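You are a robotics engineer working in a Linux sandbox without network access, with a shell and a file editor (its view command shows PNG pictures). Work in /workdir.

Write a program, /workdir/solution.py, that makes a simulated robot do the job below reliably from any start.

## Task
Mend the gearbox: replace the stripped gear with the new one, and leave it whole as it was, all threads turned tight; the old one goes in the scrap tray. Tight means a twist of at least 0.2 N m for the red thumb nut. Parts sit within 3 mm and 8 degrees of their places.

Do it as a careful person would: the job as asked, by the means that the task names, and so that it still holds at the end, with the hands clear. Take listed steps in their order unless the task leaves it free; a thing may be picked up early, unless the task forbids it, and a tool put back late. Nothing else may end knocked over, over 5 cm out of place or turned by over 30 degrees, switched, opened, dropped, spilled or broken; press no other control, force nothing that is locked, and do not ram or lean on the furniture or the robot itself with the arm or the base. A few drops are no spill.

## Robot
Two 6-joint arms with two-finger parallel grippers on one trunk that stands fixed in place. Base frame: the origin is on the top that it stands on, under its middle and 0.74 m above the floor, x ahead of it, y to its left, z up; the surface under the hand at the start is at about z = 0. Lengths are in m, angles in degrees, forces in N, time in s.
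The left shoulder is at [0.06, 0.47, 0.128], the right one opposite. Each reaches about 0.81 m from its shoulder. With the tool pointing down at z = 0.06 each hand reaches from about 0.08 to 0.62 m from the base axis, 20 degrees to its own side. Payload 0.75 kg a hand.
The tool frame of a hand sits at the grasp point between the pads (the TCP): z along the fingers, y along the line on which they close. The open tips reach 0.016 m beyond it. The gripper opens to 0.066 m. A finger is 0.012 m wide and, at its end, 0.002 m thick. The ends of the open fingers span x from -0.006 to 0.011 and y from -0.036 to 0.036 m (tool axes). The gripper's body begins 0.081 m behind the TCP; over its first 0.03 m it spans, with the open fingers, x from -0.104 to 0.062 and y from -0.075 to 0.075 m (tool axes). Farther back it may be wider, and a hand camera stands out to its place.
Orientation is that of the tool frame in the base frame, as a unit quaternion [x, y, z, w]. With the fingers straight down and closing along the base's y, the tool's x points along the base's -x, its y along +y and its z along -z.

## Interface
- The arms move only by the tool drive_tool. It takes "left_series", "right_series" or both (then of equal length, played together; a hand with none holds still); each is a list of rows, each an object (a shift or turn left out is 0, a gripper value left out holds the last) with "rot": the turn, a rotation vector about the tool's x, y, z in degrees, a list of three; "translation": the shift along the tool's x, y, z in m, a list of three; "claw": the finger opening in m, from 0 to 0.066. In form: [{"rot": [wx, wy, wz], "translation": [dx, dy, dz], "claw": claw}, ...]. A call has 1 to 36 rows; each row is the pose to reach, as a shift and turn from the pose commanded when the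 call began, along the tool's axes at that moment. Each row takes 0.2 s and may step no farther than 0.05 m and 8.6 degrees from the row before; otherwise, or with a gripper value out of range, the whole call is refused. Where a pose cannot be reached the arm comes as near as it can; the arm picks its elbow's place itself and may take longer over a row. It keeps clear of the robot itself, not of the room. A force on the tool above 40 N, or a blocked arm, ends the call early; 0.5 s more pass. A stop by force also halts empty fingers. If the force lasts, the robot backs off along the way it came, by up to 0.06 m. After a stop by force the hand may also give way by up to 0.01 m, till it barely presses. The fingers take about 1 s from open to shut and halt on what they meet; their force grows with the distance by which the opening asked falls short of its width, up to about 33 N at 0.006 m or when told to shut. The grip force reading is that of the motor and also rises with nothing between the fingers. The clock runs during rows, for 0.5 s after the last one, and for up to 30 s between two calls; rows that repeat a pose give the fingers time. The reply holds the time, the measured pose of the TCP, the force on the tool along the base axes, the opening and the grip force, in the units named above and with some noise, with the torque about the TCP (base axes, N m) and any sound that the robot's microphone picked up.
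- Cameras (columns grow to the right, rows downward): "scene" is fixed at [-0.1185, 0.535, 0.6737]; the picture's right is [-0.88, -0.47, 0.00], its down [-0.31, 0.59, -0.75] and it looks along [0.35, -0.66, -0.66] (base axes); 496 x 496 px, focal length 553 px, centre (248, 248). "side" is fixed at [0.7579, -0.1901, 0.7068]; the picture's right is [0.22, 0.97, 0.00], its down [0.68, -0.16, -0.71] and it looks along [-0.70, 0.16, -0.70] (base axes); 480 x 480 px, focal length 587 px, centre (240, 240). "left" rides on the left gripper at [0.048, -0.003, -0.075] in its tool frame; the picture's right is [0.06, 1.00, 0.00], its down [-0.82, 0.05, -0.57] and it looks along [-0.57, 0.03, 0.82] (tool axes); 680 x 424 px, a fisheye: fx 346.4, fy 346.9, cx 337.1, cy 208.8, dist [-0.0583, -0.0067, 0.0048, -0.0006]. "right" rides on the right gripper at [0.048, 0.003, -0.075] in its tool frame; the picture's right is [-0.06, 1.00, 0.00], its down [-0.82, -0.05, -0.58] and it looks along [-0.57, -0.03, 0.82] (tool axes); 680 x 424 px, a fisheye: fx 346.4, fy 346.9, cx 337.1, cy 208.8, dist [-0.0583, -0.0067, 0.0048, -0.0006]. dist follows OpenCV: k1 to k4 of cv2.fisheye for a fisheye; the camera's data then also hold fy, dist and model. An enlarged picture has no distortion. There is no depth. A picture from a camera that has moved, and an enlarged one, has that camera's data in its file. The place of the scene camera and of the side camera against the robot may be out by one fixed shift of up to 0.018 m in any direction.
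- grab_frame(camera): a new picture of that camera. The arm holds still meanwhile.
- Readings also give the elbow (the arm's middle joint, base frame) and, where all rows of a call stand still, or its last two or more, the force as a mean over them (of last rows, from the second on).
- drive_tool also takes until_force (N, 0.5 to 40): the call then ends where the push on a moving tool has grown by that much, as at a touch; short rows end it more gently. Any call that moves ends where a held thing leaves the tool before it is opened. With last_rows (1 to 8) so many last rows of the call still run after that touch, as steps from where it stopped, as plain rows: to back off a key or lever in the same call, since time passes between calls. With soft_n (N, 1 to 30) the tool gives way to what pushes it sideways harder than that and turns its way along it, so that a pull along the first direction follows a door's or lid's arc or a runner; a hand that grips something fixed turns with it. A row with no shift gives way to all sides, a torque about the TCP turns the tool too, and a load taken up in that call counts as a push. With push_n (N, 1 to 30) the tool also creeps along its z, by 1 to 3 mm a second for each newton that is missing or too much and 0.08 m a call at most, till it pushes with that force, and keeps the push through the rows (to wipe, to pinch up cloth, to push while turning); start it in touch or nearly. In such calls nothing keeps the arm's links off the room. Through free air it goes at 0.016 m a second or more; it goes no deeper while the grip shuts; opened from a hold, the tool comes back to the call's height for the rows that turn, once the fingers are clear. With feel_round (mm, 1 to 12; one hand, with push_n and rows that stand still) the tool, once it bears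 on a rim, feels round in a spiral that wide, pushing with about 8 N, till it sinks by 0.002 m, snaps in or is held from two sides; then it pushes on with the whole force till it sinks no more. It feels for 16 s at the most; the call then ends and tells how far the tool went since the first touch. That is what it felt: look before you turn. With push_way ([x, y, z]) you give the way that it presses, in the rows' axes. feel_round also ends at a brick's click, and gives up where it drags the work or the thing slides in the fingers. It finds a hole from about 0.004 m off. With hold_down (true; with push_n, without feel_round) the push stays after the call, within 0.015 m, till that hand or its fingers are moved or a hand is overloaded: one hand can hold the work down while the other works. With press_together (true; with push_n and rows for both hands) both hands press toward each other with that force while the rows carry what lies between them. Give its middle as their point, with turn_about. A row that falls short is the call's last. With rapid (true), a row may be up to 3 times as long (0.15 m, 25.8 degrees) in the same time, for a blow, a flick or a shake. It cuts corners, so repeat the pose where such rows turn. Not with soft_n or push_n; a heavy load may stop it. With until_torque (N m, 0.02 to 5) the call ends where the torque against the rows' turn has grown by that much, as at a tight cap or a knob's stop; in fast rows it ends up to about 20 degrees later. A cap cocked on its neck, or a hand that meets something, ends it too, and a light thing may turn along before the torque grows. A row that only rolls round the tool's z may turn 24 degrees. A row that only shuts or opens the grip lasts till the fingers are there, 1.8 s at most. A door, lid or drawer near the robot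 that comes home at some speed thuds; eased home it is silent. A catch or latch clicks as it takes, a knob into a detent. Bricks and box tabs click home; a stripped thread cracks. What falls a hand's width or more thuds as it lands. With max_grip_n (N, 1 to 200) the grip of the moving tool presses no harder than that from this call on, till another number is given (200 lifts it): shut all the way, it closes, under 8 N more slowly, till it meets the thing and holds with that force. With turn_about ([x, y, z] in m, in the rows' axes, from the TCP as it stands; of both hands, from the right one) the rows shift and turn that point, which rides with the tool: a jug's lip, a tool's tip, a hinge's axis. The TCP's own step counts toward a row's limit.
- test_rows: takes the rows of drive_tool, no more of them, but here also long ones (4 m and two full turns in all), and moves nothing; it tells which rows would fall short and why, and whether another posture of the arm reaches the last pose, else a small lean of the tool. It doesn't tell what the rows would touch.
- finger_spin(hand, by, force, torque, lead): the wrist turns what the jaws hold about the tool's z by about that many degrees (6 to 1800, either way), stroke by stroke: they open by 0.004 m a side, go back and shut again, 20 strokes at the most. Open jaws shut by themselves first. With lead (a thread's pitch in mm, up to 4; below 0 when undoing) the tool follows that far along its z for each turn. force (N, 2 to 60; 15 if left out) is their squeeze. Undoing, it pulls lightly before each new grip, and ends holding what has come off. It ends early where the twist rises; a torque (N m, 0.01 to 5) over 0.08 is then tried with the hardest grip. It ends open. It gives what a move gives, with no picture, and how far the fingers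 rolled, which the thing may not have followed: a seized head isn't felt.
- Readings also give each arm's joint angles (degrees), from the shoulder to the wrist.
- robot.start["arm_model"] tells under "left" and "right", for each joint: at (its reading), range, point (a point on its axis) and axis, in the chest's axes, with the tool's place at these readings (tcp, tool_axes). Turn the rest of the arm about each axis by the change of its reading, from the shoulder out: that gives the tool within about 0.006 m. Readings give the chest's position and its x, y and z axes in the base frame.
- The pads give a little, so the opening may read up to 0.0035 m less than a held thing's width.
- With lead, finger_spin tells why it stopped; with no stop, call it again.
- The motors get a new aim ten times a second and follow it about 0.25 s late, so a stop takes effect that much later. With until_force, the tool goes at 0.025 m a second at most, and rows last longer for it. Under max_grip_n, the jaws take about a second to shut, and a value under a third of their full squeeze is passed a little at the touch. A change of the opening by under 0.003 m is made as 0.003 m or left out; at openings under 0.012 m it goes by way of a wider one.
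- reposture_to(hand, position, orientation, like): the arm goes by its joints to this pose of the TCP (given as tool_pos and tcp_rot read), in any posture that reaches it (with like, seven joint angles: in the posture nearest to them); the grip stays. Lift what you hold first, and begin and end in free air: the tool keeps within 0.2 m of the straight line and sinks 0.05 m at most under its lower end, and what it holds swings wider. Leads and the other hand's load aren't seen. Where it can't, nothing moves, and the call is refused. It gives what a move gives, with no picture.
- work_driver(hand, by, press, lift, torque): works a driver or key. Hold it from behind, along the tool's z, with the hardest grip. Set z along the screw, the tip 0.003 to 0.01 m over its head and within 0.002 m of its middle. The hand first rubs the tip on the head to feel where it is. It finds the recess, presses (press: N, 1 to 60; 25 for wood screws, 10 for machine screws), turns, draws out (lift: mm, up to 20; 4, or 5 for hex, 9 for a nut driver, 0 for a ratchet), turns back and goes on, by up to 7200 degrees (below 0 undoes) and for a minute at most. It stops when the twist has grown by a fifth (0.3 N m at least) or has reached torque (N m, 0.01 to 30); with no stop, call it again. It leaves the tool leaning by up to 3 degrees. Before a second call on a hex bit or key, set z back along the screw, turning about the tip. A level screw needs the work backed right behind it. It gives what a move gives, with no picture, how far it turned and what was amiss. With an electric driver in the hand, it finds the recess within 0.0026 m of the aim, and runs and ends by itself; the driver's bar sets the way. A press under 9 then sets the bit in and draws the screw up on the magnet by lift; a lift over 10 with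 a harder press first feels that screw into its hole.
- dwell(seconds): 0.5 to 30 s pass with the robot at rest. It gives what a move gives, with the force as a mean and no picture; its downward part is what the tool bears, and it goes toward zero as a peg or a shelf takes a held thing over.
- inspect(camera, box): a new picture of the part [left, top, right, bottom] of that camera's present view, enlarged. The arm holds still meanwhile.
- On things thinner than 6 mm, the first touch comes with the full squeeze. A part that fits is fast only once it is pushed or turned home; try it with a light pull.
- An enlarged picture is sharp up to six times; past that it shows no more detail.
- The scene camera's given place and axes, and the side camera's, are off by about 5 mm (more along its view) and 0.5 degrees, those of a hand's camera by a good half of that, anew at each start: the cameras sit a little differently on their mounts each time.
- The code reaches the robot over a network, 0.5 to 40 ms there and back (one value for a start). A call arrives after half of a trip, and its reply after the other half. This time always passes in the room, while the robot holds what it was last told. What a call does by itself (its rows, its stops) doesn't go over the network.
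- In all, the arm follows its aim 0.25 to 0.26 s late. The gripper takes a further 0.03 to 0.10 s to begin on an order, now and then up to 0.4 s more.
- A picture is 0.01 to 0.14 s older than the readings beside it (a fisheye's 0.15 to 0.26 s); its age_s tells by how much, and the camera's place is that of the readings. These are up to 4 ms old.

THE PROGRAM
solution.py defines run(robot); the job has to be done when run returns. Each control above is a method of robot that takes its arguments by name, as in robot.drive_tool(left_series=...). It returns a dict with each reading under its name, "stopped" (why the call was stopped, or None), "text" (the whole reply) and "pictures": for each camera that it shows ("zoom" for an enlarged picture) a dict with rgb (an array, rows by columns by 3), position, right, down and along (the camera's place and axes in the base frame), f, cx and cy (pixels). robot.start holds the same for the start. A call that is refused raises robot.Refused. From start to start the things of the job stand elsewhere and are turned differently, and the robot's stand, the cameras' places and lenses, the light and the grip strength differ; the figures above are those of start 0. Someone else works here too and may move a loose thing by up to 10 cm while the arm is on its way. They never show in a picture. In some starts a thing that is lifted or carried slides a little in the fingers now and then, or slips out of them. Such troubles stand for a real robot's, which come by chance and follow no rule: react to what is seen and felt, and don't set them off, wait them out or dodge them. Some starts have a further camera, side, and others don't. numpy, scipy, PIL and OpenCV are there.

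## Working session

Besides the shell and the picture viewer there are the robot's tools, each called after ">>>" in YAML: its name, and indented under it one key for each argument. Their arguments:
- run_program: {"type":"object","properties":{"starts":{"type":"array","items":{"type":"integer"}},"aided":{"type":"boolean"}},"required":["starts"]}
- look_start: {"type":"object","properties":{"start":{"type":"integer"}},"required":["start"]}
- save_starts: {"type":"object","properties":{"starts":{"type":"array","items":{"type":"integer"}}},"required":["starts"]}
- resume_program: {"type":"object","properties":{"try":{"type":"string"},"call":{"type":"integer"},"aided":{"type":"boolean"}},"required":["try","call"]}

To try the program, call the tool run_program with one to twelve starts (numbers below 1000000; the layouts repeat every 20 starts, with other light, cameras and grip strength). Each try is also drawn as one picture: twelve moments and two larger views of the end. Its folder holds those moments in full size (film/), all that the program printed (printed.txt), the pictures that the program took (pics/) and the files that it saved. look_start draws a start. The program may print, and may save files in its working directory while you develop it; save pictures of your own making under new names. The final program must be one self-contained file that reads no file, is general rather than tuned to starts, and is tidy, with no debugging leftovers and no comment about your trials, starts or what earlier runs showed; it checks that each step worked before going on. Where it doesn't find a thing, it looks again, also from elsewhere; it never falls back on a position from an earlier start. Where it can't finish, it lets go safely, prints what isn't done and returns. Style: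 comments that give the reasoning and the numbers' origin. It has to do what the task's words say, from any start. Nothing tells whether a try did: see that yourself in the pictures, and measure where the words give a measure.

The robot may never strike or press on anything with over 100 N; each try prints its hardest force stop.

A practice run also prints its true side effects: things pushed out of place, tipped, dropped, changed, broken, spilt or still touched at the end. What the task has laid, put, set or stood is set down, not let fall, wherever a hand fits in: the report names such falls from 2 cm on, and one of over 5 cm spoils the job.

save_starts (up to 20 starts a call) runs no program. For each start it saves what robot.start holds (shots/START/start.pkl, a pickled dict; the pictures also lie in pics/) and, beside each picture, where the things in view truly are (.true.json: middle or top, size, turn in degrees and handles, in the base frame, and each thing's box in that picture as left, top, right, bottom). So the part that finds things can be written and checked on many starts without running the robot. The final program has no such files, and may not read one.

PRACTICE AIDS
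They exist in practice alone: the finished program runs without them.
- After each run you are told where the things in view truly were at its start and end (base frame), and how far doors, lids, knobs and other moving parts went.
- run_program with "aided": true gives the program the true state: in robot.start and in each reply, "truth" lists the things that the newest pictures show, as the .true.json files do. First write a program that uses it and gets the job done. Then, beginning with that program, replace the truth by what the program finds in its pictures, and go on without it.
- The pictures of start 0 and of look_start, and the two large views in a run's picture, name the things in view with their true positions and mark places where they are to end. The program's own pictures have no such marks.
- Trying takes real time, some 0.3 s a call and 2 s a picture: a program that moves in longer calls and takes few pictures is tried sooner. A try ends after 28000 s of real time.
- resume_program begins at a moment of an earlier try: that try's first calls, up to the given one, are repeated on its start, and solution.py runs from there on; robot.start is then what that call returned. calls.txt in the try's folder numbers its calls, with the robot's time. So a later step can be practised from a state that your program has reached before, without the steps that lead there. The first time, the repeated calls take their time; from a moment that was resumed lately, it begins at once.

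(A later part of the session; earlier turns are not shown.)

```bash
cd /workdir/dev; cat src/10_geometry.py src/20_view.py src/30_models.py
```

```text
import cv2
import numpy as np
from scipy import ndimage
from scipy.spatial.transform import Rotation

UP = np.array([0.0, 0.0, 1.0])
DEG = np.pi / 180


class Trouble(Exception):
    """A step did not work. The caller tries again or gives the job up."""


# ---------------------------------------------------------------- rigid motions

def frame(turn=None, at=(0, 0, 0)):
    """4 x 4 pose from a rotation matrix and a position."""
    pose = np.eye(4)
    if turn is not None:
        pose[:3, :3] = turn
    pose[:3, 3] = at
    return pose


def rotation(vector):
    return cv2.Rodrigues(np.asarray(vector, float))[0]


def rotvec(matrix):
    return Rotation.from_matrix(matrix[:3, :3]).as_rotvec()


def flat(x, y, z=0.0, yaw=0.0):
    """Pose of something that stands level, turned by yaw."""
    return frame(rotation([0, 0, yaw]), (x, y, z))


def yaw_of(pose):
    return np.arctan2(pose[1, 0] - pose[0, 1], pose[0, 0] + pose[1, 1])


def tilt_of(pose):
    return np.arccos(np.clip(pose[2, 2], -1, 1))


def inverse(pose):
    return frame(pose[:3, :3].T, -pose[:3, :3].T @ pose[:3, 3])


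def carry(pose, points):
    return np.asarray(points, float) @ pose[:3, :3].T + pose[:3, 3]


def raised(pose, height):
    return frame(pose[:3, :3], pose[:3, 3] + height * UP)


def nudged(pose, step):
    """The pose shifted by step[:3] and turned about its own origin by step[3:]."""
    return frame(rotation(step[3:6]) @ pose[:3, :3], pose[:3, 3] + step[:3])


def gap(goal, pose):
    """The step that nudged() needs to bring pose to goal."""
    return np.r_[goal[:3, 3] - pose[:3, 3], rotvec(goal[:3, :3] @ pose[:3, :3].T)]


def squared_up(matrix):
    u, _, v = np.linalg.svd(np.asarray(matrix, float))
    return u @ v


def norm(v):
    return np.linalg.norm(v, axis=-1)


def wrapped(angle, period=2 * np.pi):
    return (angle + period / 2) % period - period / 2


def jacobian(fun, x, step=1e-5):
    base = fun(x)
    return base, np.stack([(fun(x + step * e) - base) / step for e in np.eye(len(x))], -1)


def lattice(*axes):
    """All combinations of the axes' values, one to a row."""
    return np.stack(np.meshgrid(*axes, indexing="ij"), -1).reshape(-1, len(axes)).astype(float)


def span(reach, step):
    """Values from -reach to reach, with 0 among them."""
    n = int(np.ceil(reach / step - 1e-9))
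    return np.arange(-n, n + 1) * step


class Belief:
    """One joint Gaussian estimate of all that the pictures calibrate, in named blocks."""

    def __init__(self):
        self.x, self.cov, self.blocks = np.zeros(0), np.zeros((0, 0)), {}

    def add(self, name, spread):
        self.blocks[name] = slice(len(self.x), len(self.x) + len(spread))
        self.x, self.cov = np.pad(self.x, (0, len(spread))), np.pad(self.cov, (0, len(spread)))
        self.loosen(name, spread)

    def of(self, name, x=None):
        return (self.x if x is None else x)[self.blocks[name]]

    def loosen(self, name, spread, keep=1.0):
        """Keeps that share of a block's value and adds fresh uncertainty to it."""
        block = self.blocks[name]
        self.x[block] *= keep
        self.cov[block] *= keep
        self.cov[:, block] *= keep
        self.cov[block, block] += np.diag(np.square(spread))


# ---------------------------------------------------------------- pictures

class View:
    """One picture with its lens. `pose` is the camera's place: as read, until a better one is known."""

    def __init__(self, picture):
        self.rgb = cv2.GaussianBlur(picture["rgb"].astype(np.float32), (0, 0), 0.6)
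        self.size = np.array(self.rgb.shape[1::-1])
        axes = np.array([picture["right"], picture["down"], picture["along"]]).T
        self.pose = frame(squared_up(axes), picture["position"])
        self.focal = np.array([picture["f"], picture.get("fy", picture["f"])])
        self.centre = np.array([picture["cx"], picture["cy"]]) - 0.5  # array indices name the pixels' middles
        self.dist = picture["dist"] if picture.get("model") == "fisheye" else None
        self.free = np.ones(self.rgb.shape[:2], np.uint8)
        self.fits = []  # DEV
        if self.dist is not None:
            # The fisheye's round border lies about 345 px from its centre.
            self.free[:] = 0
            cv2.circle(self.free, tuple(int(c) for c in self.centre), 330, 1, -1)

    def _bend(self, angle):
        a, k = angle * angle, self.dist
        return 1 + a * (k[0] + a * (k[1] + a * (k[2] + a * k[3])))

    def pixels(self, points):
        """Where points, given in the camera's frame, lie in the picture."""
        xy, z = points[..., :2], points[..., 2:]
        if self.dist is None:
            return self.centre + self.focal * xy / np.maximum(z, 1e-4)
        radius = norm(xy)[..., None] + 1e-12
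        angle = np.minimum(np.arctan2(radius, z), 1.5)
        return self.centre + self.focal * xy / radius * angle * self._bend(angle)

    def project(self, points):
        """The same for points in the base frame."""
        return self.pixels(carry(inverse(self.pose), points))

    def ground(self, pixels, height):
        """Where the pixels' rays meet the level plane at that height."""
        xy = (np.asarray(pixels, float) - self.centre) / self.focal
        radius = norm(xy)[..., None] + 1e-12
        angle = np.arctan(radius)
        if self.dist is not None:
            for _ in range(8):
                angle = radius / self._bend(angle)
        rays = np.concatenate([xy / radius * np.sin(angle), np.cos(angle)], -1) @ self.pose[:3, :3].T
        return self.pose[:3, 3] + rays * (height - self.pose[2, 3]) / np.minimum(rays[..., 2:], -1e-3)

    def colours(self, pixels):
        p = np.asarray(pixels, np.float32).reshape(-1, 2)
        grid = np.pad(p, ((0, -len(p) % 256), (0, 0))).reshape(-1, 256, 2)  # remap wants a picture-shaped map
        found = cv2.remap(self.rgb, grid, None, cv2.INTER_LINEAR, borderMode=cv2.BORDER_REPLICATE)
        return found.reshape(-1, 3)[:len(p)].reshape(np.shape(pixels)[:-1] + (3,))

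    def shows(self, pixels, margin=3):
        """Which pixels lie in the picture and are not hidden by the hand or its load."""
        inside = np.all((pixels >= margin) & (pixels < self.size - margin), -1)
        p = np.clip(pixels, 0, self.size - 1).astype(int)
        return inside & (self.free[p[..., 1], p[..., 0]] > 0)

    def hide(self, points, grow=3):
        """Marks the convex hull of points (base frame) as hidden."""
        hull = cv2.convexHull(np.clip(self.project(points), -5000, 5000).astype(np.int32))
        cv2.fillConvexPoly(self.free, hull, 0)
        cv2.polylines(self.free, [hull], True, 0, 2 * grow)


def light(rgb):
    return rgb.mean(-1) + 8


def tint(rgb, name):
    """How strongly a colour leans to a hue, whatever the brightness (grey is 0)."""
    r, g, b = rgb[..., 0], rgb[..., 1], rgb[..., 2]
    lead = {"green": lambda: g - np.maximum(r, b), "blue": lambda: b - np.maximum(r, g),
            "red": lambda: r - np.maximum(g, b), "yellow": lambda: np.minimum(r, g) - b}[name]()
    return lead / light(rgb)


def is_mat(rgb):
    return (tint(rgb, "green") > 0.12) & (light(rgb) > 35)


# ---------------------------------------------------------------- fitting outlines

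# Kinds of edge: the mix of red, green and blue that falls from inside to
# outside, and a test of the colours on the two sides. The further kind "any"
# takes whatever change of colour it meets.
EDGE_KINDS = {
    "on_mat": ((0.5, -1, 0.5), lambda i, o: is_mat(o) & (tint(i, "green") < 0.6 * tint(o, "green"))),
    "pale": ((0.33, 0.34, 0.33), lambda i, o: (light(i) > 1.3 * light(o)) & (tint(i, "yellow") < 0.2)
             & (np.maximum(tint(o, "blue"), tint(o, "red")) < 0.3)),
    "brass": ((0.5, 0.5, -1), lambda i, o: (tint(i, "yellow") > 0.08) & (tint(o, "yellow") < 0.6 * tint(i, "yellow"))),
    "blue": ((-0.5, -0.5, 1), lambda i, o: (tint(i, "blue") > 0.25) & (tint(o, "blue") < 0.6 * tint(i, "blue"))),
    "red": ((1, -0.5, -0.5), lambda i, o: (tint(i, "red") > 0.4) & (tint(o, "red") < 0.5 * tint(i, "red"))),
    "dark": ((-0.33, -0.34, -0.33), lambda i, o: light(o) > 1.25 * light(i)),
}


class Edges:
    """Points on a model's edges, each with its tangent, its outward side and its kind."""

    FIELDS = ("points", "along", "out", "kind")

    def __init__(self, pieces):
        for k, name in enumerate(self.FIELDS):
            setattr(self, name, np.concatenate([piece[k] for piece in pieces]))

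    def only(self, keep):
        return Edges([[getattr(self, name)[keep] for name in self.FIELDS]])

    def moved(self, pose):
        turn = pose[:3, :3].T
        return carry(pose, self.points), self.along @ turn, self.out @ turn, self.kind


def edge_piece(points, along, out, kind):
    along, out = np.broadcast_to(along, points.shape), np.broadcast_to(out, points.shape)
    return points, along, out, np.array([kind] * len(points), object)


def line_edge(a, b, out, kind, spacing=0.003):
    a, b = np.asarray(a, float), np.asarray(b, float)
    n = max(2, int(norm(b - a) / spacing))
    return edge_piece(a + (np.arange(n)[:, None] + 0.5) / n * (b - a), (b - a) / norm(b - a), np.array(out, float), kind)


def radial(angles):
    return np.c_[np.cos(angles), np.sin(angles), 0 * angles]


def hole_edge(centre, radius, n=12):
    out = radial(np.arange(n) * 2 * np.pi / n)
    return edge_piece(centre + radius * out, np.cross(UP, out), -out, "any")


def seek_edges(view, edges, reach):
    """Searches across edges (camera frame). Gives the pixels found, their normals, and which were found and shown."""
    at = view.pixels(edges.points)
    along = view.pixels(edges.points + 1e-4 * edges.along) - at
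    along /= norm(along)[:, None] + 1e-12
    normal = np.c_[-along[:, 1], along[:, 0]]
    normal *= np.sign(np.sum(normal * (view.pixels(edges.points + 1e-4 * edges.out) - at), 1))[:, None]
    # Half-pixel steps; the slope is taken over 2 px and the two sides' colours 2.5 px away.
    offsets = np.arange(-reach - 3, reach + 3.01, 0.5)
    across = at[:, None] + offsets[:, None] * normal[:, None]
    profile = sum(view.colours(across + s * along[:, None]) for s in (-0.8, 0, 0.8)) / 3
    slope, allowed = np.zeros((len(at), len(offsets) - 10)), np.zeros((len(at), len(offsets) - 10), bool)
    for kind in set(edges.kind):
        these = edges.kind == kind
        p = profile[these]
        change = p[:, 3:-7] - p[:, 7:-3]
        if kind == "any":
            slope[these], allowed[these] = norm(change) / np.sqrt(3), True
        else:
            mix, test = EDGE_KINDS[kind]
            slope[these], allowed[these] = change @ np.array(mix, np.float32), test(p[:, :-10], p[:, 10:])
    offsets = offsets[5:-5]
    peak = (slope[:, 1:-1] >= slope[:, :-2]) & (slope[:, 1:-1] > slope[:, 2:]) & (slope[:, 1:-1] > 3)
    score = slope[:, 1:-1] * (peak & allowed[:, 1:-1]) / (1 + (offsets[1:-1] / reach) ** 2)
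    rows, best = np.arange(len(at)), score.argmax(1) + 1
    a, b, c = (slope[rows, best + k] for k in (-1, 0, 1))
    shift = offsets[best] + 0.25 * (a - c) / np.minimum(a - 2 * b + c, -1e-6)
    found = at + np.clip(shift, -reach, reach)[:, None] * normal
    shown = view.shows(at)
    return found, normal, (score.max(1) > 0) & view.shows(found) & shown, shown


class Fit:
    """Result of fit_edges: parameters, their covariance, and how many and what share of the edges were met."""

    def __init__(self, x, cov, met=0, share=0.0):
        self.x, self.cov, self.met, self.share = x, cov, met, share


def fit_edges(view, models, place, x, cov, reaches, guess=None):
    """Moves rigid bodies until their edges lie on the picture's.

    place(x) gives each body's pose in the camera's frame, and its model gives
    its Edges as an eye at some place sees them. x and cov are the prior;
    `reaches` are the search ranges in pixels, round by round.
    """
    prior, mean = np.linalg.inv(cov), x
    x = np.array(x if guess is None else guess, float)
    for reach in reaches:
        poses = place(x)
        bodies = [model(inverse(pose)[:3, 3]) for model, pose in zip(models, poses)]
        found, normal, valid, shown = seek_edges(view, Edges([b.moved(p) for b, p in zip(bodies, poses)]), reach)
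        if valid.sum() < 8:
            return Fit(mean, cov)

        def misses(v):
            points = np.vstack([carry(pose, body.points) for body, pose in zip(bodies, place(v))])
            return np.sum((view.pixels(points) - found) * normal, 1)

        miss, slope = jacobian(misses, x)
        for scale in np.maximum(0.5, reach * np.array([0.5, 0.3, 0.15])):
            # Robust weights: a wrong edge far from the model has almost no pull.
            # Neighbouring samples share their errors, so each counts as 1.5 px at best.
            weight = valid / (1 + (miss / scale) ** 2) ** 2 / max(scale, 1.5) ** 2
            information = slope.T @ (slope * weight[:, None]) + prior
            x = x - np.linalg.solve(information, slope.T @ (weight * miss) + prior @ (x - mean))
            miss = misses(x)
    met = valid & (np.abs(miss) < 1.0)
    fit = Fit(x, np.linalg.inv(information), int(met.sum()), met.sum() / max(shown.sum(), 1))
    fit.debug = (view.pixels(np.vstack([carry(p, b.points) for b, p in zip(bodies, place(x))])), valid, shown, miss)  # DEV
    return fit


def outline_scores(view, edges, poses, across):
    """For each pose (camera frame): how plainly the colour changes across the model's edges, from 0 to 1."""
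    samples = np.stack([edges.points - across * edges.out, edges.points + across * edges.out])
    at = view.pixels(np.einsum("nij,kpj->knpi", poses[:, :3, :3], samples, optimize=True) + poses[:, None, :3, 3])
    inside, outside = view.colours(at)
    change, shown = norm(inside - outside), view.shows(at).all(0)
    # A pose that shows few of its edges must not win by chance.
    return (change / (change + 0.3 * light(inside + outside)) * shown).sum(1) / (shown.sum(1) + 0.15 * len(edges.points))


# ---------------------------------------------------------------- solids

# A solid is an upright prism with a rounded rectangle as its plan:
# (x, y, half length, half width, rounding radius, bottom, top). The rounding
# adds to the rectangle, so a cylinder has half sizes of zero.

def pillar(x, y, radius, bottom, top):
    return x, y, 0.0, 0.0, radius, bottom, top


def block(x0, x1, y0, y1, bottom, top):
    return (x0 + x1) / 2, (y0 + y1) / 2, (x1 - x0) / 2, (y1 - y0) / 2, 0.0, bottom, top


def plan_distances(solids, points):
    """Seen from above: the distance of each point (column) from each solid (row); below zero inside."""
    s = np.asarray(solids, float)[:, None]
    side = np.abs(points[:, :2] - s[..., :2]) - s[..., 2:4]
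    return norm(np.maximum(side, 0)) + np.minimum(side.max(-1), 0) - s[..., 4]


def hidden_by(solids, eye, points, margin=0.001):
    """Which points the solids hide from an eye above them: each sight line is tried at several heights."""
    hidden = np.zeros(len(points), bool)
    ray = (eye - points) / np.maximum(eye[2] - points[:, 2:], 1e-3)
    for x, y, dx, dy, radius, bottom, top in solids:
        heights = np.linspace(bottom, top, 2 + int((top - bottom) / 0.004))[:, None]
        climb = heights - points[:, 2]
        side = np.abs(points[:, :2] + climb[..., None] * ray[:, :2] - (x, y)) - (dx, dy)
        hidden |= ((climb > 0.0015) & (norm(np.maximum(side, 0)) < radius + margin)).any(0)
    return hidden


def skin(solids, spacing=0.008):
    """Points on the upper and lower rims of the solids."""
    points = []
    for x, y, dx, dy, radius, bottom, top in solids:
        out = radial(np.arange(24) * 15 * DEG + 0.01)[:, :2]
        corners = (x, y) + np.sign(out) * (dx, dy) + radius * out
        for a, b in zip(corners, np.roll(corners, -1, 0)):
            line = np.linspace(a, b, int(np.ceil(norm(b - a) / spacing)), endpoint=False)
            points += [(*p, z) for p in line for z in (bottom, top)]
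    return np.array(points)


def box_outline(eye, centre, half, top, bottom, kind, corner=0.0, spacing=0.003):
    """Outline of a level box: its foot on the sides that face the eye, its top on the others."""
    pieces = []
    for axis in (0, 1):
        for sign in (-1, 1):
            out, along = sign * np.eye(3)[axis], np.eye(3)[1 - axis] * (half[1 - axis] - corner - 0.0005)
            middle = np.r_[centre, 0] + out * half[axis]
            middle[2] = bottom if (eye - middle) @ out > 0 else top
            pieces.append(line_edge(middle - along, middle + along, out, kind, spacing))
    return pieces


# ---------------------------------------------------------------- the gearbox

# All sizes in this section and the next were measured in close pictures.
# Gearbox frame: on the bench under the bridge's middle, y along the bridge
# toward the motor's end, x toward the motor's side.
STUD_Y, STUD_TOP, POST_TOP = (0.084, -0.084), 0.092, 0.065
SHAFT_Y, SHAFT_TOP, SHOULDER_Z = (0.034, -0.002, -0.038), 0.076, (0.020, 0.031, 0.042)
BRIDGE_TOP = 0.074
FIXTURE = block(-0.044, 0.099, -0.126, 0.126, 0.0, 0.014)
CASE_SOLIDS = [pillar(0, y, 0.0075, 0.014, POST_TOP) for y in STUD_Y] \
    + [pillar(0, y, 0.003, POST_TOP, STUD_TOP) for y in STUD_Y] \
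    + [pillar(0, y, 0.007, 0.014, z) for y, z in zip(SHAFT_Y, SHOULDER_Z)] \
    + [pillar(0, y, 0.003, z, SHAFT_TOP) for y, z in zip(SHAFT_Y, SHOULDER_Z)] \
    + [block(0.028, 0.095, 0.046, 0.079, 0.010, 0.043), block(-0.013, 0.028, 0.057, 0.067, 0.020, 0.031)]  # motor, worm
# The robot's own camera mast, and an arm's foot with the room that the robot's guard keeps round it.
MAST = [pillar(0, 0, 0.046, 0, 0.035), pillar(0, 0, 0.035, 0, 0.075), pillar(0, 0, 0.022, 0, 0.9)]
FOOT = [pillar(0, 0, 0.118, 0, 0.03), pillar(0, 0, 0.092, 0, 0.17)]
# The six brass blocks leave the case 1.4 mm of play each way: (x, y, half sizes).
BLOCKS = [(x, y, 0.0042, 0.0133) for x in (-0.0374, 0.0374) for y in (-0.026, 0.026)] \
    + [(0.0, y, 0.0123, 0.0042) for y in (-0.1035, 0.1035)]


def fixture_edges(eye):
    pieces = box_outline(eye, (0.0275, 0), (0.0714, 0.1259), 0.007, 0.002, "on_mat")
    for x, y, dx, dy in BLOCKS:
        pieces += box_outline(eye, (x, y), (dx, dy), 0.0145, 0.0145, "brass", spacing=0.002)
    return Edges(pieces)


def case_edges(eye):
    return Edges(box_outline(eye, (0, 0), (0.032, 0.098), 0.014, 0.014, "pale", 0.008, 0.002))


# ---------------------------------------------------------------- the loose parts

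# A part's frame lies in the middle of its underside, with z up.

class Wheel:
    """A toothed or lobed disc with a bore. `profile` is half a tooth: (radius, share of the pitch from its middle)."""

    def __init__(self, teeth, profile, thickness, solids, **sizes):
        self.__dict__.update(sizes)
        self.period, self.thickness, self.solids, self.height = 2 * np.pi / teeth, thickness, solids, solids[-1][-1]
        self.plan = solids[:1]
        radius, share = np.array(profile).T
        self.radii = np.tile(np.r_[radius[::-1], radius], teeth)
        self.angles = (np.arange(teeth)[:, None] + np.r_[-share[::-1], share]).ravel() * self.period
        corners = self.radii[:, None] * radial(self.angles)
        step = np.roll(corners, -1, 0) - corners
        along = step / norm(step)[:, None]
        self.rim = Edges([edge_piece(corners + step / 2, along, np.cross(along, UP), "any")])

    def edges(self, eye):
        """The upper rim and the bore, and the lower rim where the sight line passes the teeth."""
        probe = self.rim.points + 0.0003 * self.rim.out
        sight = probe + np.linspace(0, self.thickness / eye[2], 8)[:, None, None] * (eye - probe)
        rim = np.interp(np.arctan2(sight[..., 1], sight[..., 0]), self.angles, self.radii, period=2 * np.pi)
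        foot = self.rim.only((norm(sight[..., :2]) > rim).all(0) & (np.sum((eye - probe) * self.rim.out, 1) > 0.1 * eye[2]))
        edges = Edges([foot.moved(np.eye(4)), self.rim.moved(flat(0, 0, self.thickness)), hole_edge(self.height * UP, 0.0033, 24)])
        return edges.only(~hidden_by(self.solids[1:], eye, edges.points)) if self.solids[1:] else edges


# `across` is the width where the fingers take it, `tip_height` how high their
# ends stay over its underside, and `grip_height` the middle of what they touch.
# A gear is taken by its pinion or hexagon hub, which no neighbour covers.
GEAR = Wheel(34, [(0.0265, 0.125), (0.0237, 0.37)], 0.010, [pillar(0, 0, 0.0265, 0, 0.010), pillar(0, 0, 0.012, 0.010, 0.022)],
             across=0.019, tip_height=0.0118, grip_height=0.017, pin_top=SHAFT_TOP)
NUT = Wheel(8, [(0.0139, 0.04), (0.0139, 0.13), (0.0132, 0.27), (0.0127, 0.42)], 0.015, [pillar(0, 0, 0.014, 0, 0.015)],
            across=0.026, tip_height=0.0025, grip_height=0.009, pin_top=STUD_TOP)


class Bridge:
    """The bearing bridge, along y. Its label lies toward +y, and its holes fit that way only."""
    period, height, thickness, across, tip_height, grip_height = 2 * np.pi, 0.009, 0.009, 0.030, 0.0013, 0.005
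    pin_top = STUD_TOP
    solids = plan = [(0, 0, 0.005, 0.088, 0.010, 0, 0.009)]
    label = lattice(span(0.003, 0.003), 0.059 + span(0.008, 0.004), [0.009])
    holes = [hole_edge(np.array([0, y, 0.009]), 0.0034) for y in STUD_Y + SHAFT_Y]

    def edges(self, eye):
        return Edges(box_outline(eye, (0, 0), (0.015, 0.098), 0.0085, 0.0005, "blue", 0.010) + self.holes)


class Tray:
    period, height, thickness, floor = np.pi, 0.030, 0.030, 0.004
    plan = [block(-0.065, 0.065, -0.055, 0.055, 0, 0.03)]
    solids = [block(x, x + 0.006, -0.055, 0.055, 0, 0.03) for x in (-0.065, 0.059)] \
        + [block(-0.065, 0.065, y, y + 0.006, 0, 0.03) for y in (-0.055, 0.049)]

    def edges(self, eye):
        return Edges(box_outline(eye, (0, 0), (0.065, 0.055), 0.030, 0.0, "red", 0.004, 0.004))


BRIDGE, TRAY = Bridge(), Tray()


# ---------------------------------------------------------------- the hand

# The finger's outline in the tool frame, triangulated from pictures at several
# openings: (x, y outward from the pad's face, z).
TIP_FRONT, TIP_BACK = (0.0087, -0.0001, 0.0152), (-0.0012, -0.0001, 0.0152)
OUTER_EDGE = (0.0087, 0.0018, 0.0152), (0.0135, 0.0122, -0.0088)
INNER_EDGE_END = (-0.0142, 0.0035, -0.0208)
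TIP = np.array([0.0037, 0.0, 0.0156])  # the middle between the fingers' ends
TIP_HALF_WIDTH = 0.005
# Sections of a finger, (z, x from, x to, y from, y to), and the boxes of the
# hand's body, (x, y and z ranges), both read from side views.
FINGER_SECTIONS = np.array([(0.0156, -0.0012, 0.0087, 0, 0.002), (-0.039, -0.021, 0.023, 0.005, 0.025),
                            (-0.050, -0.023, 0.031, 0.006, 0.0265), (-0.072, -0.016, 0.024, 0.007, 0.0265)])
BODY_BOXES = [((-0.016, 0.025), (-0.075, 0.075), (-0.100, -0.070)),  # rail
              ((0.025, 0.064), (-0.012, 0.012), (-0.092, -0.068)),  # camera
              ((-0.110, -0.036), (-0.025, 0.025), (-0.142, -0.096)),  # housing on the back
              ((-0.036, 0.030), (-0.030, 0.030), (-0.230, -0.085))]  # motor and wrist
BODY_POINTS = np.vstack([lattice(*[np.linspace(a, b, 2 + int((b - a) / d)) for (a, b), d in zip(box, (0.014, 0.014, 0.05))])
                         for box in BODY_BOXES])
# Points all round a finger, closer together than a stud is thick.
FINGER_SKIN = np.vstack([skin([block(*[np.interp(-z, -FINGER_SECTIONS[:, 0], c) for c in FINGER_SECTIONS.T[1:]], z, z)], 0.005)[::2]
                         for z in np.linspace(0.0156, -0.072, 23)])


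def on_finger(points, side, width):
    return (np.asarray(points, float) + (0, width / 2, 0)) * (1, side, 1)


def finger_edges(width):
    pieces = []
    for side in (-1, 1):
        front, back, end, a, b = on_finger([TIP_FRONT, TIP_BACK, INNER_EDGE_END, *OUTER_EDGE], side, width)
        pieces += [line_edge(a, b, (0.5, side * 0.5, 0.5), "dark", 0.001),
                   line_edge(front - [0.001, 0, 0], back + [0.001, 0, 0], (0, -side * 0.7, 0.7), "dark", 0.0007),
                   line_edge(back, end, (-0.7, -side * 0.7, 0), "dark", 0.0015)]
    return Edges(pieces)


def hide_fingers(view, tool, width):
    """Masks both fingers, each as a blade and a root."""
    blade = [TIP_FRONT, TIP_BACK, OUTER_EDGE[0], (0.0165, 0.019, -0.024), (-0.0175, 0.0044, -0.030), (-0.0285, 0.0075, -0.060)]
    root = [(0.0165, 0.005, -0.024), (0.020, 0.005, -0.032), (0.020, 0.030, -0.032), (0.020, 0.070, -0.032),
            (-0.0285, 0.0075, -0.060), (0.015, 0.070, -0.068), (0.015, 0.008, -0.068)]
    for side in (-1, 1):
        for shape in (blade, root):
            view.hide(carry(tool, on_finger(shape, side, width)))
```

```bash
cd /workdir/dev; cat src/50_arm.py src/60_sight.py
```

```text
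# ---------------------------------------------------------------- the arms

LOG = []  # DEV
def about(axis, angles):
    """Rotation matrices about the y (1) or z (2) axis, for any shape of angles."""
    a, b = (axis + 1) % 3, (axis + 2) % 3
    turn = np.zeros(np.shape(angles) + (3, 3))
    turn[..., axis, axis] = 1
    turn[..., a, a] = turn[..., b, b] = np.cos(angles)
    turn[..., b, a] = np.sin(angles)
    turn[..., a, b] = -turn[..., b, a]
    return turn


def hand_turn(yaw, lean=0.0):
    """Tool orientation. At yaw 0 the fingers close along y and the camera is on the -x side.

    A lean turns the tool about the closing line, so the pads stay upright;
    above zero it moves the wrist away from the camera's side.
    """
    return about(2, yaw) @ about(1, np.pi + np.asarray(lean))


class Chain:
    """Kinematics of one arm (waist, shoulder, elbow, roll, pitch, roll), sized from the robot's own model."""

    JOINTS = [0, 1, 3, 4, 5, 6]  # the third of the seven readings is a dummy
    # The robot's guard against itself halts the waist at 77 degrees, and near
    # zero pitch the two rolls fall into line. Plans keep clear of both.
    WAIST_LIMIT, LEAST_PITCH = 75 * DEG, 15 * DEG

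    def __init__(self, start, side):
        model = start["arm_model"][side]
        points = np.array(model["point"])[self.JOINTS]
        self.shoulder = points[1] + start["chest position"]
        self.sense = np.sign(model["axis"][0][2])
        upper = points[2] - points[1]
        self.upper, self.fore, self.hand = norm(upper), norm(points[4] - points[2]), norm(model["tcp"] - points[4])
        ahead = np.cross(model["axis"][1], UP)
        self.crook = np.arctan2(upper @ ahead, upper[2]) - model["at"][1] * DEG
        self.low, self.high = (np.radians(model["range"])[self.JOINTS] + (4 * DEG, -4 * DEG)).T
        self.high[0], self.low[4] = self.WAIST_LIMIT, self.LEAST_PITCH

    def links(self, q):
        """The elbow's and the wrist's places and the tool's orientation."""
        waist = about(2, self.sense * q[0])
        forearm = waist @ about(1, q[1] + q[2])
        elbow = self.shoulder + self.upper * waist @ (np.sin(q[1] + self.crook), 0, np.cos(q[1] + self.crook))
        turn = forearm @ about(2, self.sense * q[3]) @ about(1, q[4]) @ about(2, self.sense * q[5])
        return elbow, elbow + self.fore * forearm[:, 2], turn

    def pose(self, q):
        _, wrist, turn = self.links(q)
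        return frame(turn, wrist + self.hand * turn[:, 2])

    def joints(self, poses):
        """Joint angles, elbow up, for one pose or a stack. Out of reach, the arm comes out straight."""
        x, y, z = np.moveaxis(poses[..., :3, 3] - self.hand * poses[..., :3, 2] - self.shoulder, -1, 0)
        a, b, waist = self.upper, self.fore, np.arctan2(y, x)
        bend = np.arccos(np.clip((x * x + y * y + z * z - a * a - b * b) / (2 * a * b), -1, 1))
        rise = np.arctan2(np.hypot(x, y), z) - np.arctan2(b * np.sin(bend), a + b * np.cos(bend))
        w = np.swapaxes(about(2, waist) @ about(1, rise + bend), -1, -2) @ poses[..., :3, :3]
        rolls = np.arctan2(w[..., 1, 2], w[..., 0, 2]), np.arctan2(w[..., 2, 1], -w[..., 2, 0])
        return np.stack([self.sense * waist, rise - self.crook, bend + self.crook,
                         self.sense * rolls[0], np.arccos(np.clip(w[..., 2, 2], -1, 1)), self.sense * rolls[1]], -1)

    def allows(self, q, leeway=0.0):
        bent = q[..., 2] - self.crook > 25 * DEG - 10 * leeway  # a nearly straight arm cannot correct its reach
        return np.all((q >= self.low - leeway) & (q <= self.high + leeway), -1) & bent & (np.abs(q[..., 3]) < 80 * DEG)


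class Arm:
    """Moves one arm by its joints, allowing for their friction and for what the pictures calibrate.

    The true joint angles are the read ones plus offsets that stay the same
    through a job. What these do not explain is a small "local" error of the
    tool's pose, which is forgotten as the hand moves on.
    """

    LOCAL = np.r_[[0.0006] * 3, [0.15 * DEG] * 3]

    def __init__(self, robot, side, belief):
        self.robot, self.side, self.belief = robot, side, belief
        self.chain = Chain(robot.start, side)
        belief.add((side, "joints"), np.radians([0.6, 0.6, 0.7, 2.5, 2.5, 2.5]))
        belief.add((side, "mount"), [0.003] * 3 + [0.005] * 3)
        belief.add((side, "local"), self.LOCAL)
        self.sign = s = 1 if side == "left" else -1
        self.mount = frame(squared_up([[s * 0.060, -0.8165, -0.5743], [0.9982, s * 0.049, s * 0.0347], [0, -0.5753, 0.818]]),
                           (0.0477, -s * 0.003, -0.075))
        self.q = None
        self.note(robot.start)
        self.aim, self.aim_known = self.q + self.sag(self.q), False
        # How far an aim must lead before its joint slides, backward and forward; every free move refines it.
        self.slip = np.outer((-1, 1), np.radians([0.15, 0.9, 0.5, 0.15, 0.25, 0.25]))

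    def note(self, reply):
        """Takes in a reply. Joint angles (read to 0.1 degree) and tool pose (0.1 mm) refine each other."""
        q = np.radians(reply[self.side + "_joint angles"])[Chain.JOINTS]
        read = frame(Rotation.from_quat(reply[self.side + "_tcp_rot"]).as_matrix(), reply[self.side + "_tool_pos"])
        miss, slope = jacobian(lambda v: np.repeat([1e4, 500], 3) * gap(read, self.chain.pose(v)), q)
        q -= np.linalg.solve(slope.T @ slope + np.eye(6) / (0.1 * DEG) ** 2, slope.T @ miss)
        if self.q is not None:
            keep = np.exp(-norm(q - self.q) / (40 * DEG))
            self.belief.loosen((self.side, "local"), self.LOCAL * np.sqrt(1 - keep ** 2), keep)
        self.q, self.width = q, reply[self.side + "_width"]
        self.stopped = "was stopped by force" if reply.get("stopped") else "could not reach" if "out of reach" in reply.get("text", "") else None
        self.force, self.torque = np.array(reply[self.side + "_force"]), np.array(reply[self.side + "_torque"])

    def tool_at(self, q, x=None):
        return nudged(self.chain.pose(q + self.belief.of((self.side, "joints"), x)), self.belief.of((self.side, "local"), x))

    @property
    def tool(self):
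        return self.tool_at(self.q)

    def lens(self, x=None):
        """The camera's pose in the tool's frame."""
        return nudged(self.mount, self.belief.of((self.side, "mount"), x))

    def joints_for(self, goals):
        local = self.belief.of((self.side, "local"))
        goals = np.array(goals, float)
        goals[..., :3, :3] = rotation(-local[3:]) @ goals[..., :3, :3]
        goals[..., :3, 3] -= local[:3]
        return self.chain.joints(goals) - self.belief.of((self.side, "joints"))

    def play(self, aims, claw=None):
        """Sends joint aims as rows, cut finer where a step is more than a row may take.

        With a `claw`, the arm first eases off, so that the hand does not
        spring or creep, and the fingers move before the aims follow.
        """
        path = [self.aim]
        for aim in ([] if claw is None else [self.eased()] * 2) + list(aims):
            step = gap(self.chain.pose(aim), self.chain.pose(path[-1]))
            most = 23 * DEG if np.array_equal(aim[:5], path[-1][:5]) else 8 * DEG
            path += list(np.linspace(path[-1], aim, 1 + int(max(1, np.ceil(norm(step[:3]) / 0.045), np.ceil(norm(step[3:]) / most))))[1:])
        for first in range(1, len(path), 36):
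            origin, rows, turn = inverse(self.chain.pose(self.aim)), [], np.zeros(3)
            for aim in path[first:first + 36]:
                step = origin @ self.chain.pose(aim)
                short = rotvec(step)
                turn = min(short, short * (1 - 2 * np.pi / max(norm(short), 1e-9)), key=lambda v: norm(v - turn))
                rows.append({"translation": step[:3, 3].round(6).tolist(), "rot": np.degrees(turn).round(4).tolist()})
            if claw is not None and first == 1:
                next(row for before, row in zip(rows, rows[1:]) if row == before)["claw"] = float(claw)
            self.note(self.robot.drive_tool(**{self.side + "_series": rows}))
            self.aim = aim.copy()
            LOG.append((self.side, np.array(path[first - 1:first + 36]), self.q, self.force, self.torque, self.width, self.stopped))  # DEV
            if self.stopped:
                self.aim, self.aim_known = self.q, False  # the robot now aims about where the tool stands
                return

    def restate_aim(self):
        """Rows count from the robot's last aim, which it never tells. In free air, this sets it outright."""
        pose = self.chain.pose(self.q + self.sag(self.q))
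        try:
            self.note(self.robot.reposture_to(hand=self.side, position=pose[:3, 3].tolist(), like=np.degrees(np.insert(self.q, 2, 0)).tolist(),
                                              orientation=Rotation.from_matrix(pose[:3, :3]).as_quat().tolist()))
            self.aim, self.aim_known = self.chain.joints(pose), True
        except self.robot.Refused:
            pass  # the guess is near enough to go on with, and the next crossing tries again

    def sag(self, q):
        """Aim minus angle that holds the arm's weight, from the shoulder's and the elbow's lag at many reaches."""
        upper, fore = np.sin(q[1] + self.chain.crook), np.sin(q[1] + q[2])
        return np.radians([0, -0.85 * upper - 0.95 * fore, -0.3 * fore, 0, 0, 0])

    def eased(self):
        """The aim in the middle of the joints' friction, at which the tool pushes on nothing."""
        return self.q + self.sag(self.q) + self.slip.mean(0)

    def give(self):
        """How far to aim past a touch for a light push: half a degree at the shoulder or elbow, some 3 to 6 N."""
        rates = (self.joints_for(raised(self.tool, 0.001)) - self.q)[1:3] / 0.001
        return np.clip(0.5 * DEG / np.abs(rates).max(), 0.0015, 0.004)

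    def follow(self, path, touching=False, rest=2, claw=None):
        """Leads the joints along a path, each aim running ahead of its joint by the slip.

        With a `claw` the fingers move first. `rest` rows then hold still, and
        unless the tool is `touching` something, the lag left refines the slip.
        """
        stands, way, aims = self.q, np.full(6, -1), []
        lead = (self.aim if claw is None else self.eased()) - self.q - self.sag(self.q)
        lead = np.clip(lead, *(self.slip + 0.15 * np.outer((1, -1), self.slip[1] - self.slip[0])))
        for q in path:
            moves = np.abs(q - stands) > np.radians([0.04, 0.06, 0.06, 0.12, 0.12, 0.2])
            way, stands = np.where(moves, q > stands, way), np.where(moves, q, stands)
            lead = np.where(moves, self.slip[way, range(6)], lead)
            if not aims and len(path) > 1:
                aims.append(self.q + self.sag(self.q) + lead)  # take up the slack first, so that all joints start together
            aims.append(stands + self.sag(stands) + lead)
        self.play(aims + aims[-1:] * rest, claw)
        if rest and not touching and not self.stopped:
            lag = self.aim - self.q - self.sag(self.q)
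            for j in np.flatnonzero(way >= 0):
                self.slip[way[j], j] += 0.5 * (lag[j] - self.slip[way[j], j])
            lack = np.maximum(self.slip[0] - self.slip[1] + 0.1 * DEG, 0)
            self.slip += np.outer((-0.5, 0.5), lack)

    def line(self, goal, step=0.02, **options):
        """Moves the tool straight to a pose, `step` metres to a row."""
        start = self.tool
        way = gap(goal, start)
        n = int(max(1, np.ceil(norm(way[:3]) / step), np.ceil(norm(way[3:]) / (6 * DEG))))
        self.follow(self.joints_for([nudged(start, way * (k + 1) / n) for k in range(n)]), **options)

    def settle(self, goal, across=0.0008, tries=6):
        """Works the tool onto a pose in free air. Says whether it is there, to `across` sideways."""
        for n in range(tries + 1):
            miss = gap(goal @ frame(at=TIP), self.tool @ frame(at=TIP))
            there = norm(miss[:2]) < across and abs(miss[2]) < 2 * across and norm(miss[3:]) < 0.4 * DEG + 5 * across
            if there or n == tries or self.stopped:
                return there
            self.follow([self.joints_for(goal)])

    def grip(self, opening):
        self.play([], opening)

    def picture(self):
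        """A new picture, with the fingers masked. The pause lets the picture's age pass with the arm at rest."""
        self.note(self.robot.dwell(seconds=0.5))
        view = View(self.robot.grab_frame(camera=self.side)["pictures"][self.side])
        view.arm, view.q, view.width = self, self.q, self.width
        view.pose = self.tool @ self.lens()
        hide_fingers(view, self.tool, self.width)
        return view


# ---------------------------------------------------------------- what the robot knows of the bench

def is_pale(rgb, mat):
    return (np.ptp(rgb, axis=-1) < 0.3 * light(rgb)) & ~is_mat(rgb) & (light(rgb) > 0.95 * mat)


def is_black(rgb, mat):
    return (np.ptp(rgb, axis=-1) < 0.35 * light(rgb)) & ~is_mat(rgb) & (light(rgb) < 0.95 * mat)


def is_brown(rgb, mat):
    return (tint(rgb, "red") > 0.15) & (tint(rgb, "yellow") > 0.1)


def is_red(rgb, mat=None):
    return (tint(rgb, "red") > 0.4) & (tint(rgb, "yellow") < 0.15)


def is_blue(rgb, mat=None):
    return tint(rgb, "blue") > 0.25


class Part:
    """A loose thing. It is on its `seat` in the gearbox, in a `hand`, or lies at `pose` (None while it is lost)."""

    def __init__(self, name, model, colour, seat=None):
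        self.name, self.model, self.colour, self.seat = name, model, colour, seat
        self.seated, self.hand, self.in_hand, self.pose = seat is not None, None, None, None
        self.near = None  # where it was last known to be


def refine(view, model, pose, spread, reach, rise, turn):
    """Fits a model to the picture near a pose (base frame). Gives the pose and the fit.

    Teeth and lobes repeat, so a search first finds the right one: `reach`
    sideways, `rise` along the line of sight and `turn` about the upright.
    The fit, with the prior `spread`, starts from the best few finds.
    """
    camera, eye = inverse(view.pose), carry(inverse(pose), view.pose[:3, 3])
    edges = model.edges(eye)
    shown = np.flatnonzero(view.shows(view.project(carry(pose, edges.points))))
    if len(shown) < 20:
        return pose, Fit(np.zeros(6), None)
    sparse = edges.only(np.random.default_rng(0).permutation(shown)[:120])
    radius, step = norm(sparse.points[:, :2]).max(), max(2.5 * norm(eye) / view.focal[0], 0.0007)
    tries = lattice(span(reach, step), span(reach, step), span(rise, step * norm(eye) / radius),
                    span(min(turn, model.period / 2 - step / radius / 2), step / radius))
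    poses = np.tile(np.eye(4), (len(tries), 1, 1))
    poses[:, :3, :3] = about(2, tries[:, 3])
    poses[:, :3, 3] = tries[:, :3] + tries[:, 2:3] * np.r_[eye[:2] / eye[2], 0]
    poses = pose @ poses
    scores = np.concatenate([outline_scores(view, sparse, camera @ poses[k:k + 2000], 0.6 * step) for k in range(0, len(poses), 2000)])
    fits = [fit_edges(view, [model.edges], lambda x: [camera @ nudged(pose, x)], np.zeros(6), np.diag(np.square(spread)),
                      (4, 3, 2), gap(poses[k], pose)) for k in np.argsort(-scores)[:3]]
    fit = max(fits, key=lambda f: f.met)
    return nudged(pose, fit.x), fit


class Ground:
    """The bench from above: where pictures showed bare mat, and how high all else may stand."""

    CELL = 0.0025

    def __init__(self):
        self.corner = np.array([-0.1, -0.6])
        self.shape = (320, 480)
        self.points = np.c_[self.corner + self.CELL * lattice(*map(np.arange, self.shape)), np.zeros(np.prod(self.shape))]
        self.forget()

    def forget(self):
        self.ever_bare, self.now_bare = np.zeros((2, *self.shape), bool)
        self.heights = np.zeros(self.shape)

    def cells(self, points):
        return tuple(np.moveaxis(np.clip((points[..., :2] - self.corner) / self.CELL + 0.5, 0, np.add(self.shape, -1)).astype(int), -1, 0))

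    def sample(self, view, height=0.0):
        """The picture's colours on a level plane, and which cells it shows no flatter than 25 degrees."""
        sight = self.points + height * UP - view.pose[:3, 3]
        at = view.pixels(sight @ view.pose[:3, :3])
        shown = view.shows(at) & (-sight[:, 2] > 0.42 * norm(sight))
        return view.colours(at).reshape(*self.shape, 3), shown.reshape(self.shape)

    def take_in(self, view):
        colours, shown = self.sample(view)
        bare = is_mat(colours) & shown
        self.ever_bare |= bare
        self.now_bare[shown] = bare[shown]

    def covered(self, bodies, margin):
        inside = [plan_distances(solids, carry(inverse(pose), self.points)).min(0) < margin for pose, solids in bodies]
        return np.any(inside, 0).reshape(self.shape)

    def looks_bare(self, view, pose, model):
        """Whether the picture shows only mat where the model is to stand, as far as it shows that place."""
        colours, shown = self.sample(view)
        return (self.covered([(pose, model.plan)], 0.004) & shown & ~is_mat(colours)).sum() < 25  # cells; a nut covers 100

    def raise_unknown(self, known):
        """Whatever is neither mat nor known may be the leaflet, which leans away from the robot at 60 degrees."""
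        unknown = ndimage.binary_opening(~(self.ever_bare | self.covered(known, 0.010)), np.ones((7, 7)))
        unknown[:self.cells(np.array([0.07, 0]))[0]] = False  # behind the shoulders there is only the robot
        height = np.zeros(self.shape[1])
        for k, row in enumerate(unknown):
            self.heights[k] = height = row * np.clip(height + 1.8 * self.CELL, 0.02, 0.28)
        self.heights = ndimage.maximum_filter(self.heights, 5)

    def likeness(self, view, model, colour, height):
        """Scores places and turns, 0 to 1, by how the model's plan has the colour and its surroundings do not."""
        colours, shown = self.sample(view, height)
        mat = shown & is_mat(colours)
        field = (shown * (colour(colours, np.median(light(colours[mat])) if mat.any() else 100) - 0.5)).astype(np.float32)
        radius = norm(skin(model.plan)[:, :2]).max()
        offsets = span(radius + 0.03, self.CELL)
        around = lattice(offsets, offsets, [0])
        best, turns = np.zeros(self.shape), np.zeros(self.shape)
        for yaw in [0] if isinstance(model, Wheel) else np.arange(0, np.pi, 0.006 / radius):
            distance = plan_distances(model.plan, carry(flat(0, 0, 0, -yaw), around)).min(0)
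            inside, ring = distance < -0.002, np.abs(distance - 0.005 - 0.4 * model.thickness) < 0.004
            kernel = (inside / inside.sum() - ring / ring.sum()).reshape(len(offsets), -1)
            score = cv2.filter2D(field, -1, kernel, borderType=cv2.BORDER_CONSTANT)
            turns, best = np.where(score > best, yaw, turns), np.maximum(score, best)
        peaks = np.flatnonzero((best > 0.45) & (best == ndimage.maximum_filter(best, 15)))
        return sorted(((best.flat[k], flat(*self.points[k, :2], 0, turns.flat[k])) for k in peaks), key=lambda find: -find[0])


class Sight:
    """Calibration and the places of things, as the hand cameras show them."""

    def __init__(self, robot):
        self.belief = Belief()
        self.ground = Ground()
        self.arms = [Arm(robot, side, self.belief) for side in ("left", "right")]
        self.belief.add("fixture", [0.03, 0.03, 0.1])
        self.found = False
        self.belief.add("case", [0.0008, 0.0008, 0.4 * DEG])
        seats = [flat(0, y, z) for y, z in zip(SHAFT_Y, SHOULDER_Z)]
        self.old = Part("stripped gear", GEAR, is_brown, seats[0])
        self.new = Part("new gear", GEAR, is_pale, seats[0])
        self.new.seated = False
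        self.middle = Part("middle gear", GEAR, is_black, seats[1])
        self.output = Part("output gear", GEAR, is_pale, seats[2])
        self.bridge = Part("bridge", BRIDGE, is_blue, flat(0, 0, POST_TOP))
        self.nuts = [Part(name + " nut", NUT, is_red, flat(0, y, BRIDGE_TOP)) for name, y in zip(("first", "second"), STUD_Y)]
        self.tray = Part("scrap tray", TRAY, is_red)
        self.parts = [self.old, self.new, self.middle, self.output, self.bridge, *self.nuts, self.tray]

    def fixture(self, x=None):
        a, b, yaw = self.belief.of("fixture", x)
        return flat(a, b, 0, yaw)

    def gearbox(self, x=None):
        a, b, yaw = self.belief.of("case", x)
        return self.fixture(x) @ flat(a, b, 0, yaw)

    def pose_of(self, part):
        if part.hand:
            return part.hand.tool @ part.in_hand
        return self.gearbox() @ part.seat if part.seated else part.pose

    def gearbox_solids(self, without=None):
        """The case and what is seated in it, in the gearbox's frame."""
        shifts = [(p.model.solids, p.seat[:3, 3]) for p in self.parts if p.seated and p is not without]
        return CASE_SOLIDS + [np.add(solid, (x, y, 0, 0, 0, z, z)) for solids, (x, y, z) in shifts for solid in solids]

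    def bodies(self, without=None):
        """Everything of known shape that stands on the bench, as (pose, solids)."""
        loose = [(p.pose, p.model.solids) for p in self.parts if not (p.seated or p.hand or p.pose is None or p is without)]
        own = [(np.eye(4), MAST)] + [(flat(*arm.chain.shoulder[:2]), FOOT) for arm in self.arms]
        return own + [(self.gearbox(), [FIXTURE] + self.gearbox_solids(without))] * self.found + loose

    def place_camera(self, view):
        view.pose = view.arm.tool_at(view.q) @ view.arm.lens()

    def sight_fingers(self, view):
        """Finds how the camera sits on the hand from the fingers' outline."""
        edges = finger_edges(view.width)
        bare, view.free = view.free, np.ones_like(view.free)
        fit = fit_edges(view, [lambda eye: edges], lambda x: [inverse(view.arm.lens(x))], self.belief.x, self.belief.cov, (20, 8, 4, 3))
        view.free = bare
        view.fits.append(fit)  # DEV
        return self.accept(view, fit, 0.75)

    def accept(self, view, fit, share):
        if fit.share < share or fit.met < 40:
            return False
        self.belief.x, self.belief.cov = fit.x, fit.cov
        self.place_camera(view)
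        return True

    def sight_gearbox(self, view, guess=None):
        """Fits the fixture and the case; this calibrates the arm as well. Says whether they were seen."""
        solids, arm = self.gearbox_solids(), view.arm

        def unhidden(outline):
            def model(eye):
                edges = outline(eye)
                return edges.only(~hidden_by(solids, eye, edges.points))
            return model

        def place(x):
            camera = inverse(arm.tool_at(view.q, x) @ arm.lens(x))
            return camera @ self.fixture(x), camera @ self.gearbox(x)

        for reaches in ((8, 4, 3), (24, 12, 6, 3, 3)):
            fit = fit_edges(view, [unhidden(fixture_edges), unhidden(case_edges)], place, self.belief.x, self.belief.cov, reaches, guess)
            view.fits.append(fit)  # DEV
            if self.accept(view, fit, 0.65):
                return True
        return False

    def discover_gearbox(self, view):
        """Finds the shut gearbox from far, by its blue bridge with a red nut on each end."""
        for _, pose in self.ground.likeness(view, BRIDGE, lambda rgb, mat: is_blue(rgb) | is_red(rgb), BRIDGE_TOP)[:3]:
            pose, fit = refine(view, BRIDGE, raised(pose, POST_TOP), np.r_[[0.01] * 3, 0.01, 0.01, 0.1], 0.006, 0, 3 * DEG)
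            for flip in (0, np.pi) if fit.share > 0.3 else ():
                before, guess = self.belief.x, self.belief.x.copy()
                found = np.r_[pose[:2, 3], wrapped(yaw_of(pose) + flip)]
                if not self.found:
                    self.belief.x = guess
                self.belief.of("fixture", guess)[:] = found
                if self.sight_gearbox(view, guess):
                    self.found = True
                    return True
                self.belief.x = before
        return False

    def sight_part(self, view, part, reach=0.006, rise=0.0):
        """Fits a part where it is thought to be. Gives its pose, or None if it is not seen there."""
        pose, fit = refine(view, part.model, self.pose_of(part), np.r_[0.005, 0.005, 0.002 + rise, [0.5 * DEG] * 2, 30 * DEG],
                           reach, rise, np.pi if isinstance(part.model, Wheel) else 4 * DEG)
        view.fits.append(fit)  # DEV
        say("   part", part.name, round(fit.share, 2), mm(gap(pose, self.pose_of(part))[:3]), "z", mm(pose[2, 3]))  # DEV
        if fit.share < 0.55 or fit.met < 30:
            return None
        return self.label_end(view, pose) if part is self.bridge and not part.seated else pose

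    def label_end(self, view, pose):
        """The bridge's pose, turned end for end if the picture shows its white label at the other end."""
        at = view.project([carry(pose, BRIDGE.label * (1, end, 1)) for end in (1, -1)])
        white = view.shows(at).all(1) * (0.6 - is_blue(view.colours(at)).mean(1))
        return pose @ flat(0, 0, 0, np.pi * (white[1] > white[0] + 0.3))

    def suspects(self, view, part):
        """Places where the picture has the part's colour and size, on the mat and not taken by another part."""
        finds = self.ground.likeness(view, part.model, part.colour, part.model.thickness / 2)
        others = [self.pose_of(p) for p in self.parts if p is not part and p.model is part.model and not p.hand]
        ring = (norm(skin(part.model.plan)[:, :2]).max() + 0.012) * radial(np.arange(24) * 15 * DEG)
        return [(score, pose) for score, pose in finds
                if self.ground.ever_bare[self.ground.cells(pose[:3, 3] + ring)].mean() > 0.4
                and all(other is None or norm(other[:2, 3] - pose[:2, 3]) > 0.015 for other in others)]

    def sight_load(self, view, part, reach=0.003):
        """Fits the held part in the fingers. Says whether it was seen there."""
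        tool = view.arm.tool_at(view.q)
        pose, fit = refine(view, part.model, tool @ part.in_hand, np.r_[[0.002] * 3, [2 * DEG] * 2, 30 * DEG], reach, reach, 2 * DEG if part.model is BRIDGE else np.pi)
        view.fits.append(fit)  # DEV
        seen = fit.share > 0.6 and fit.met >= 25
        say("   load", part.name, round(fit.share, 2), mm(gap(inverse(tool) @ pose, part.in_hand)[:3]), "tilt", round(np.arccos(min(1, (inverse(tool) @ pose)[:3, 2] @ part.in_hand[:3, 2])) / DEG, 1), "w", mm(view.width))  # DEV
        if seen:
            part.in_hand = inverse(tool) @ pose
        return seen
```

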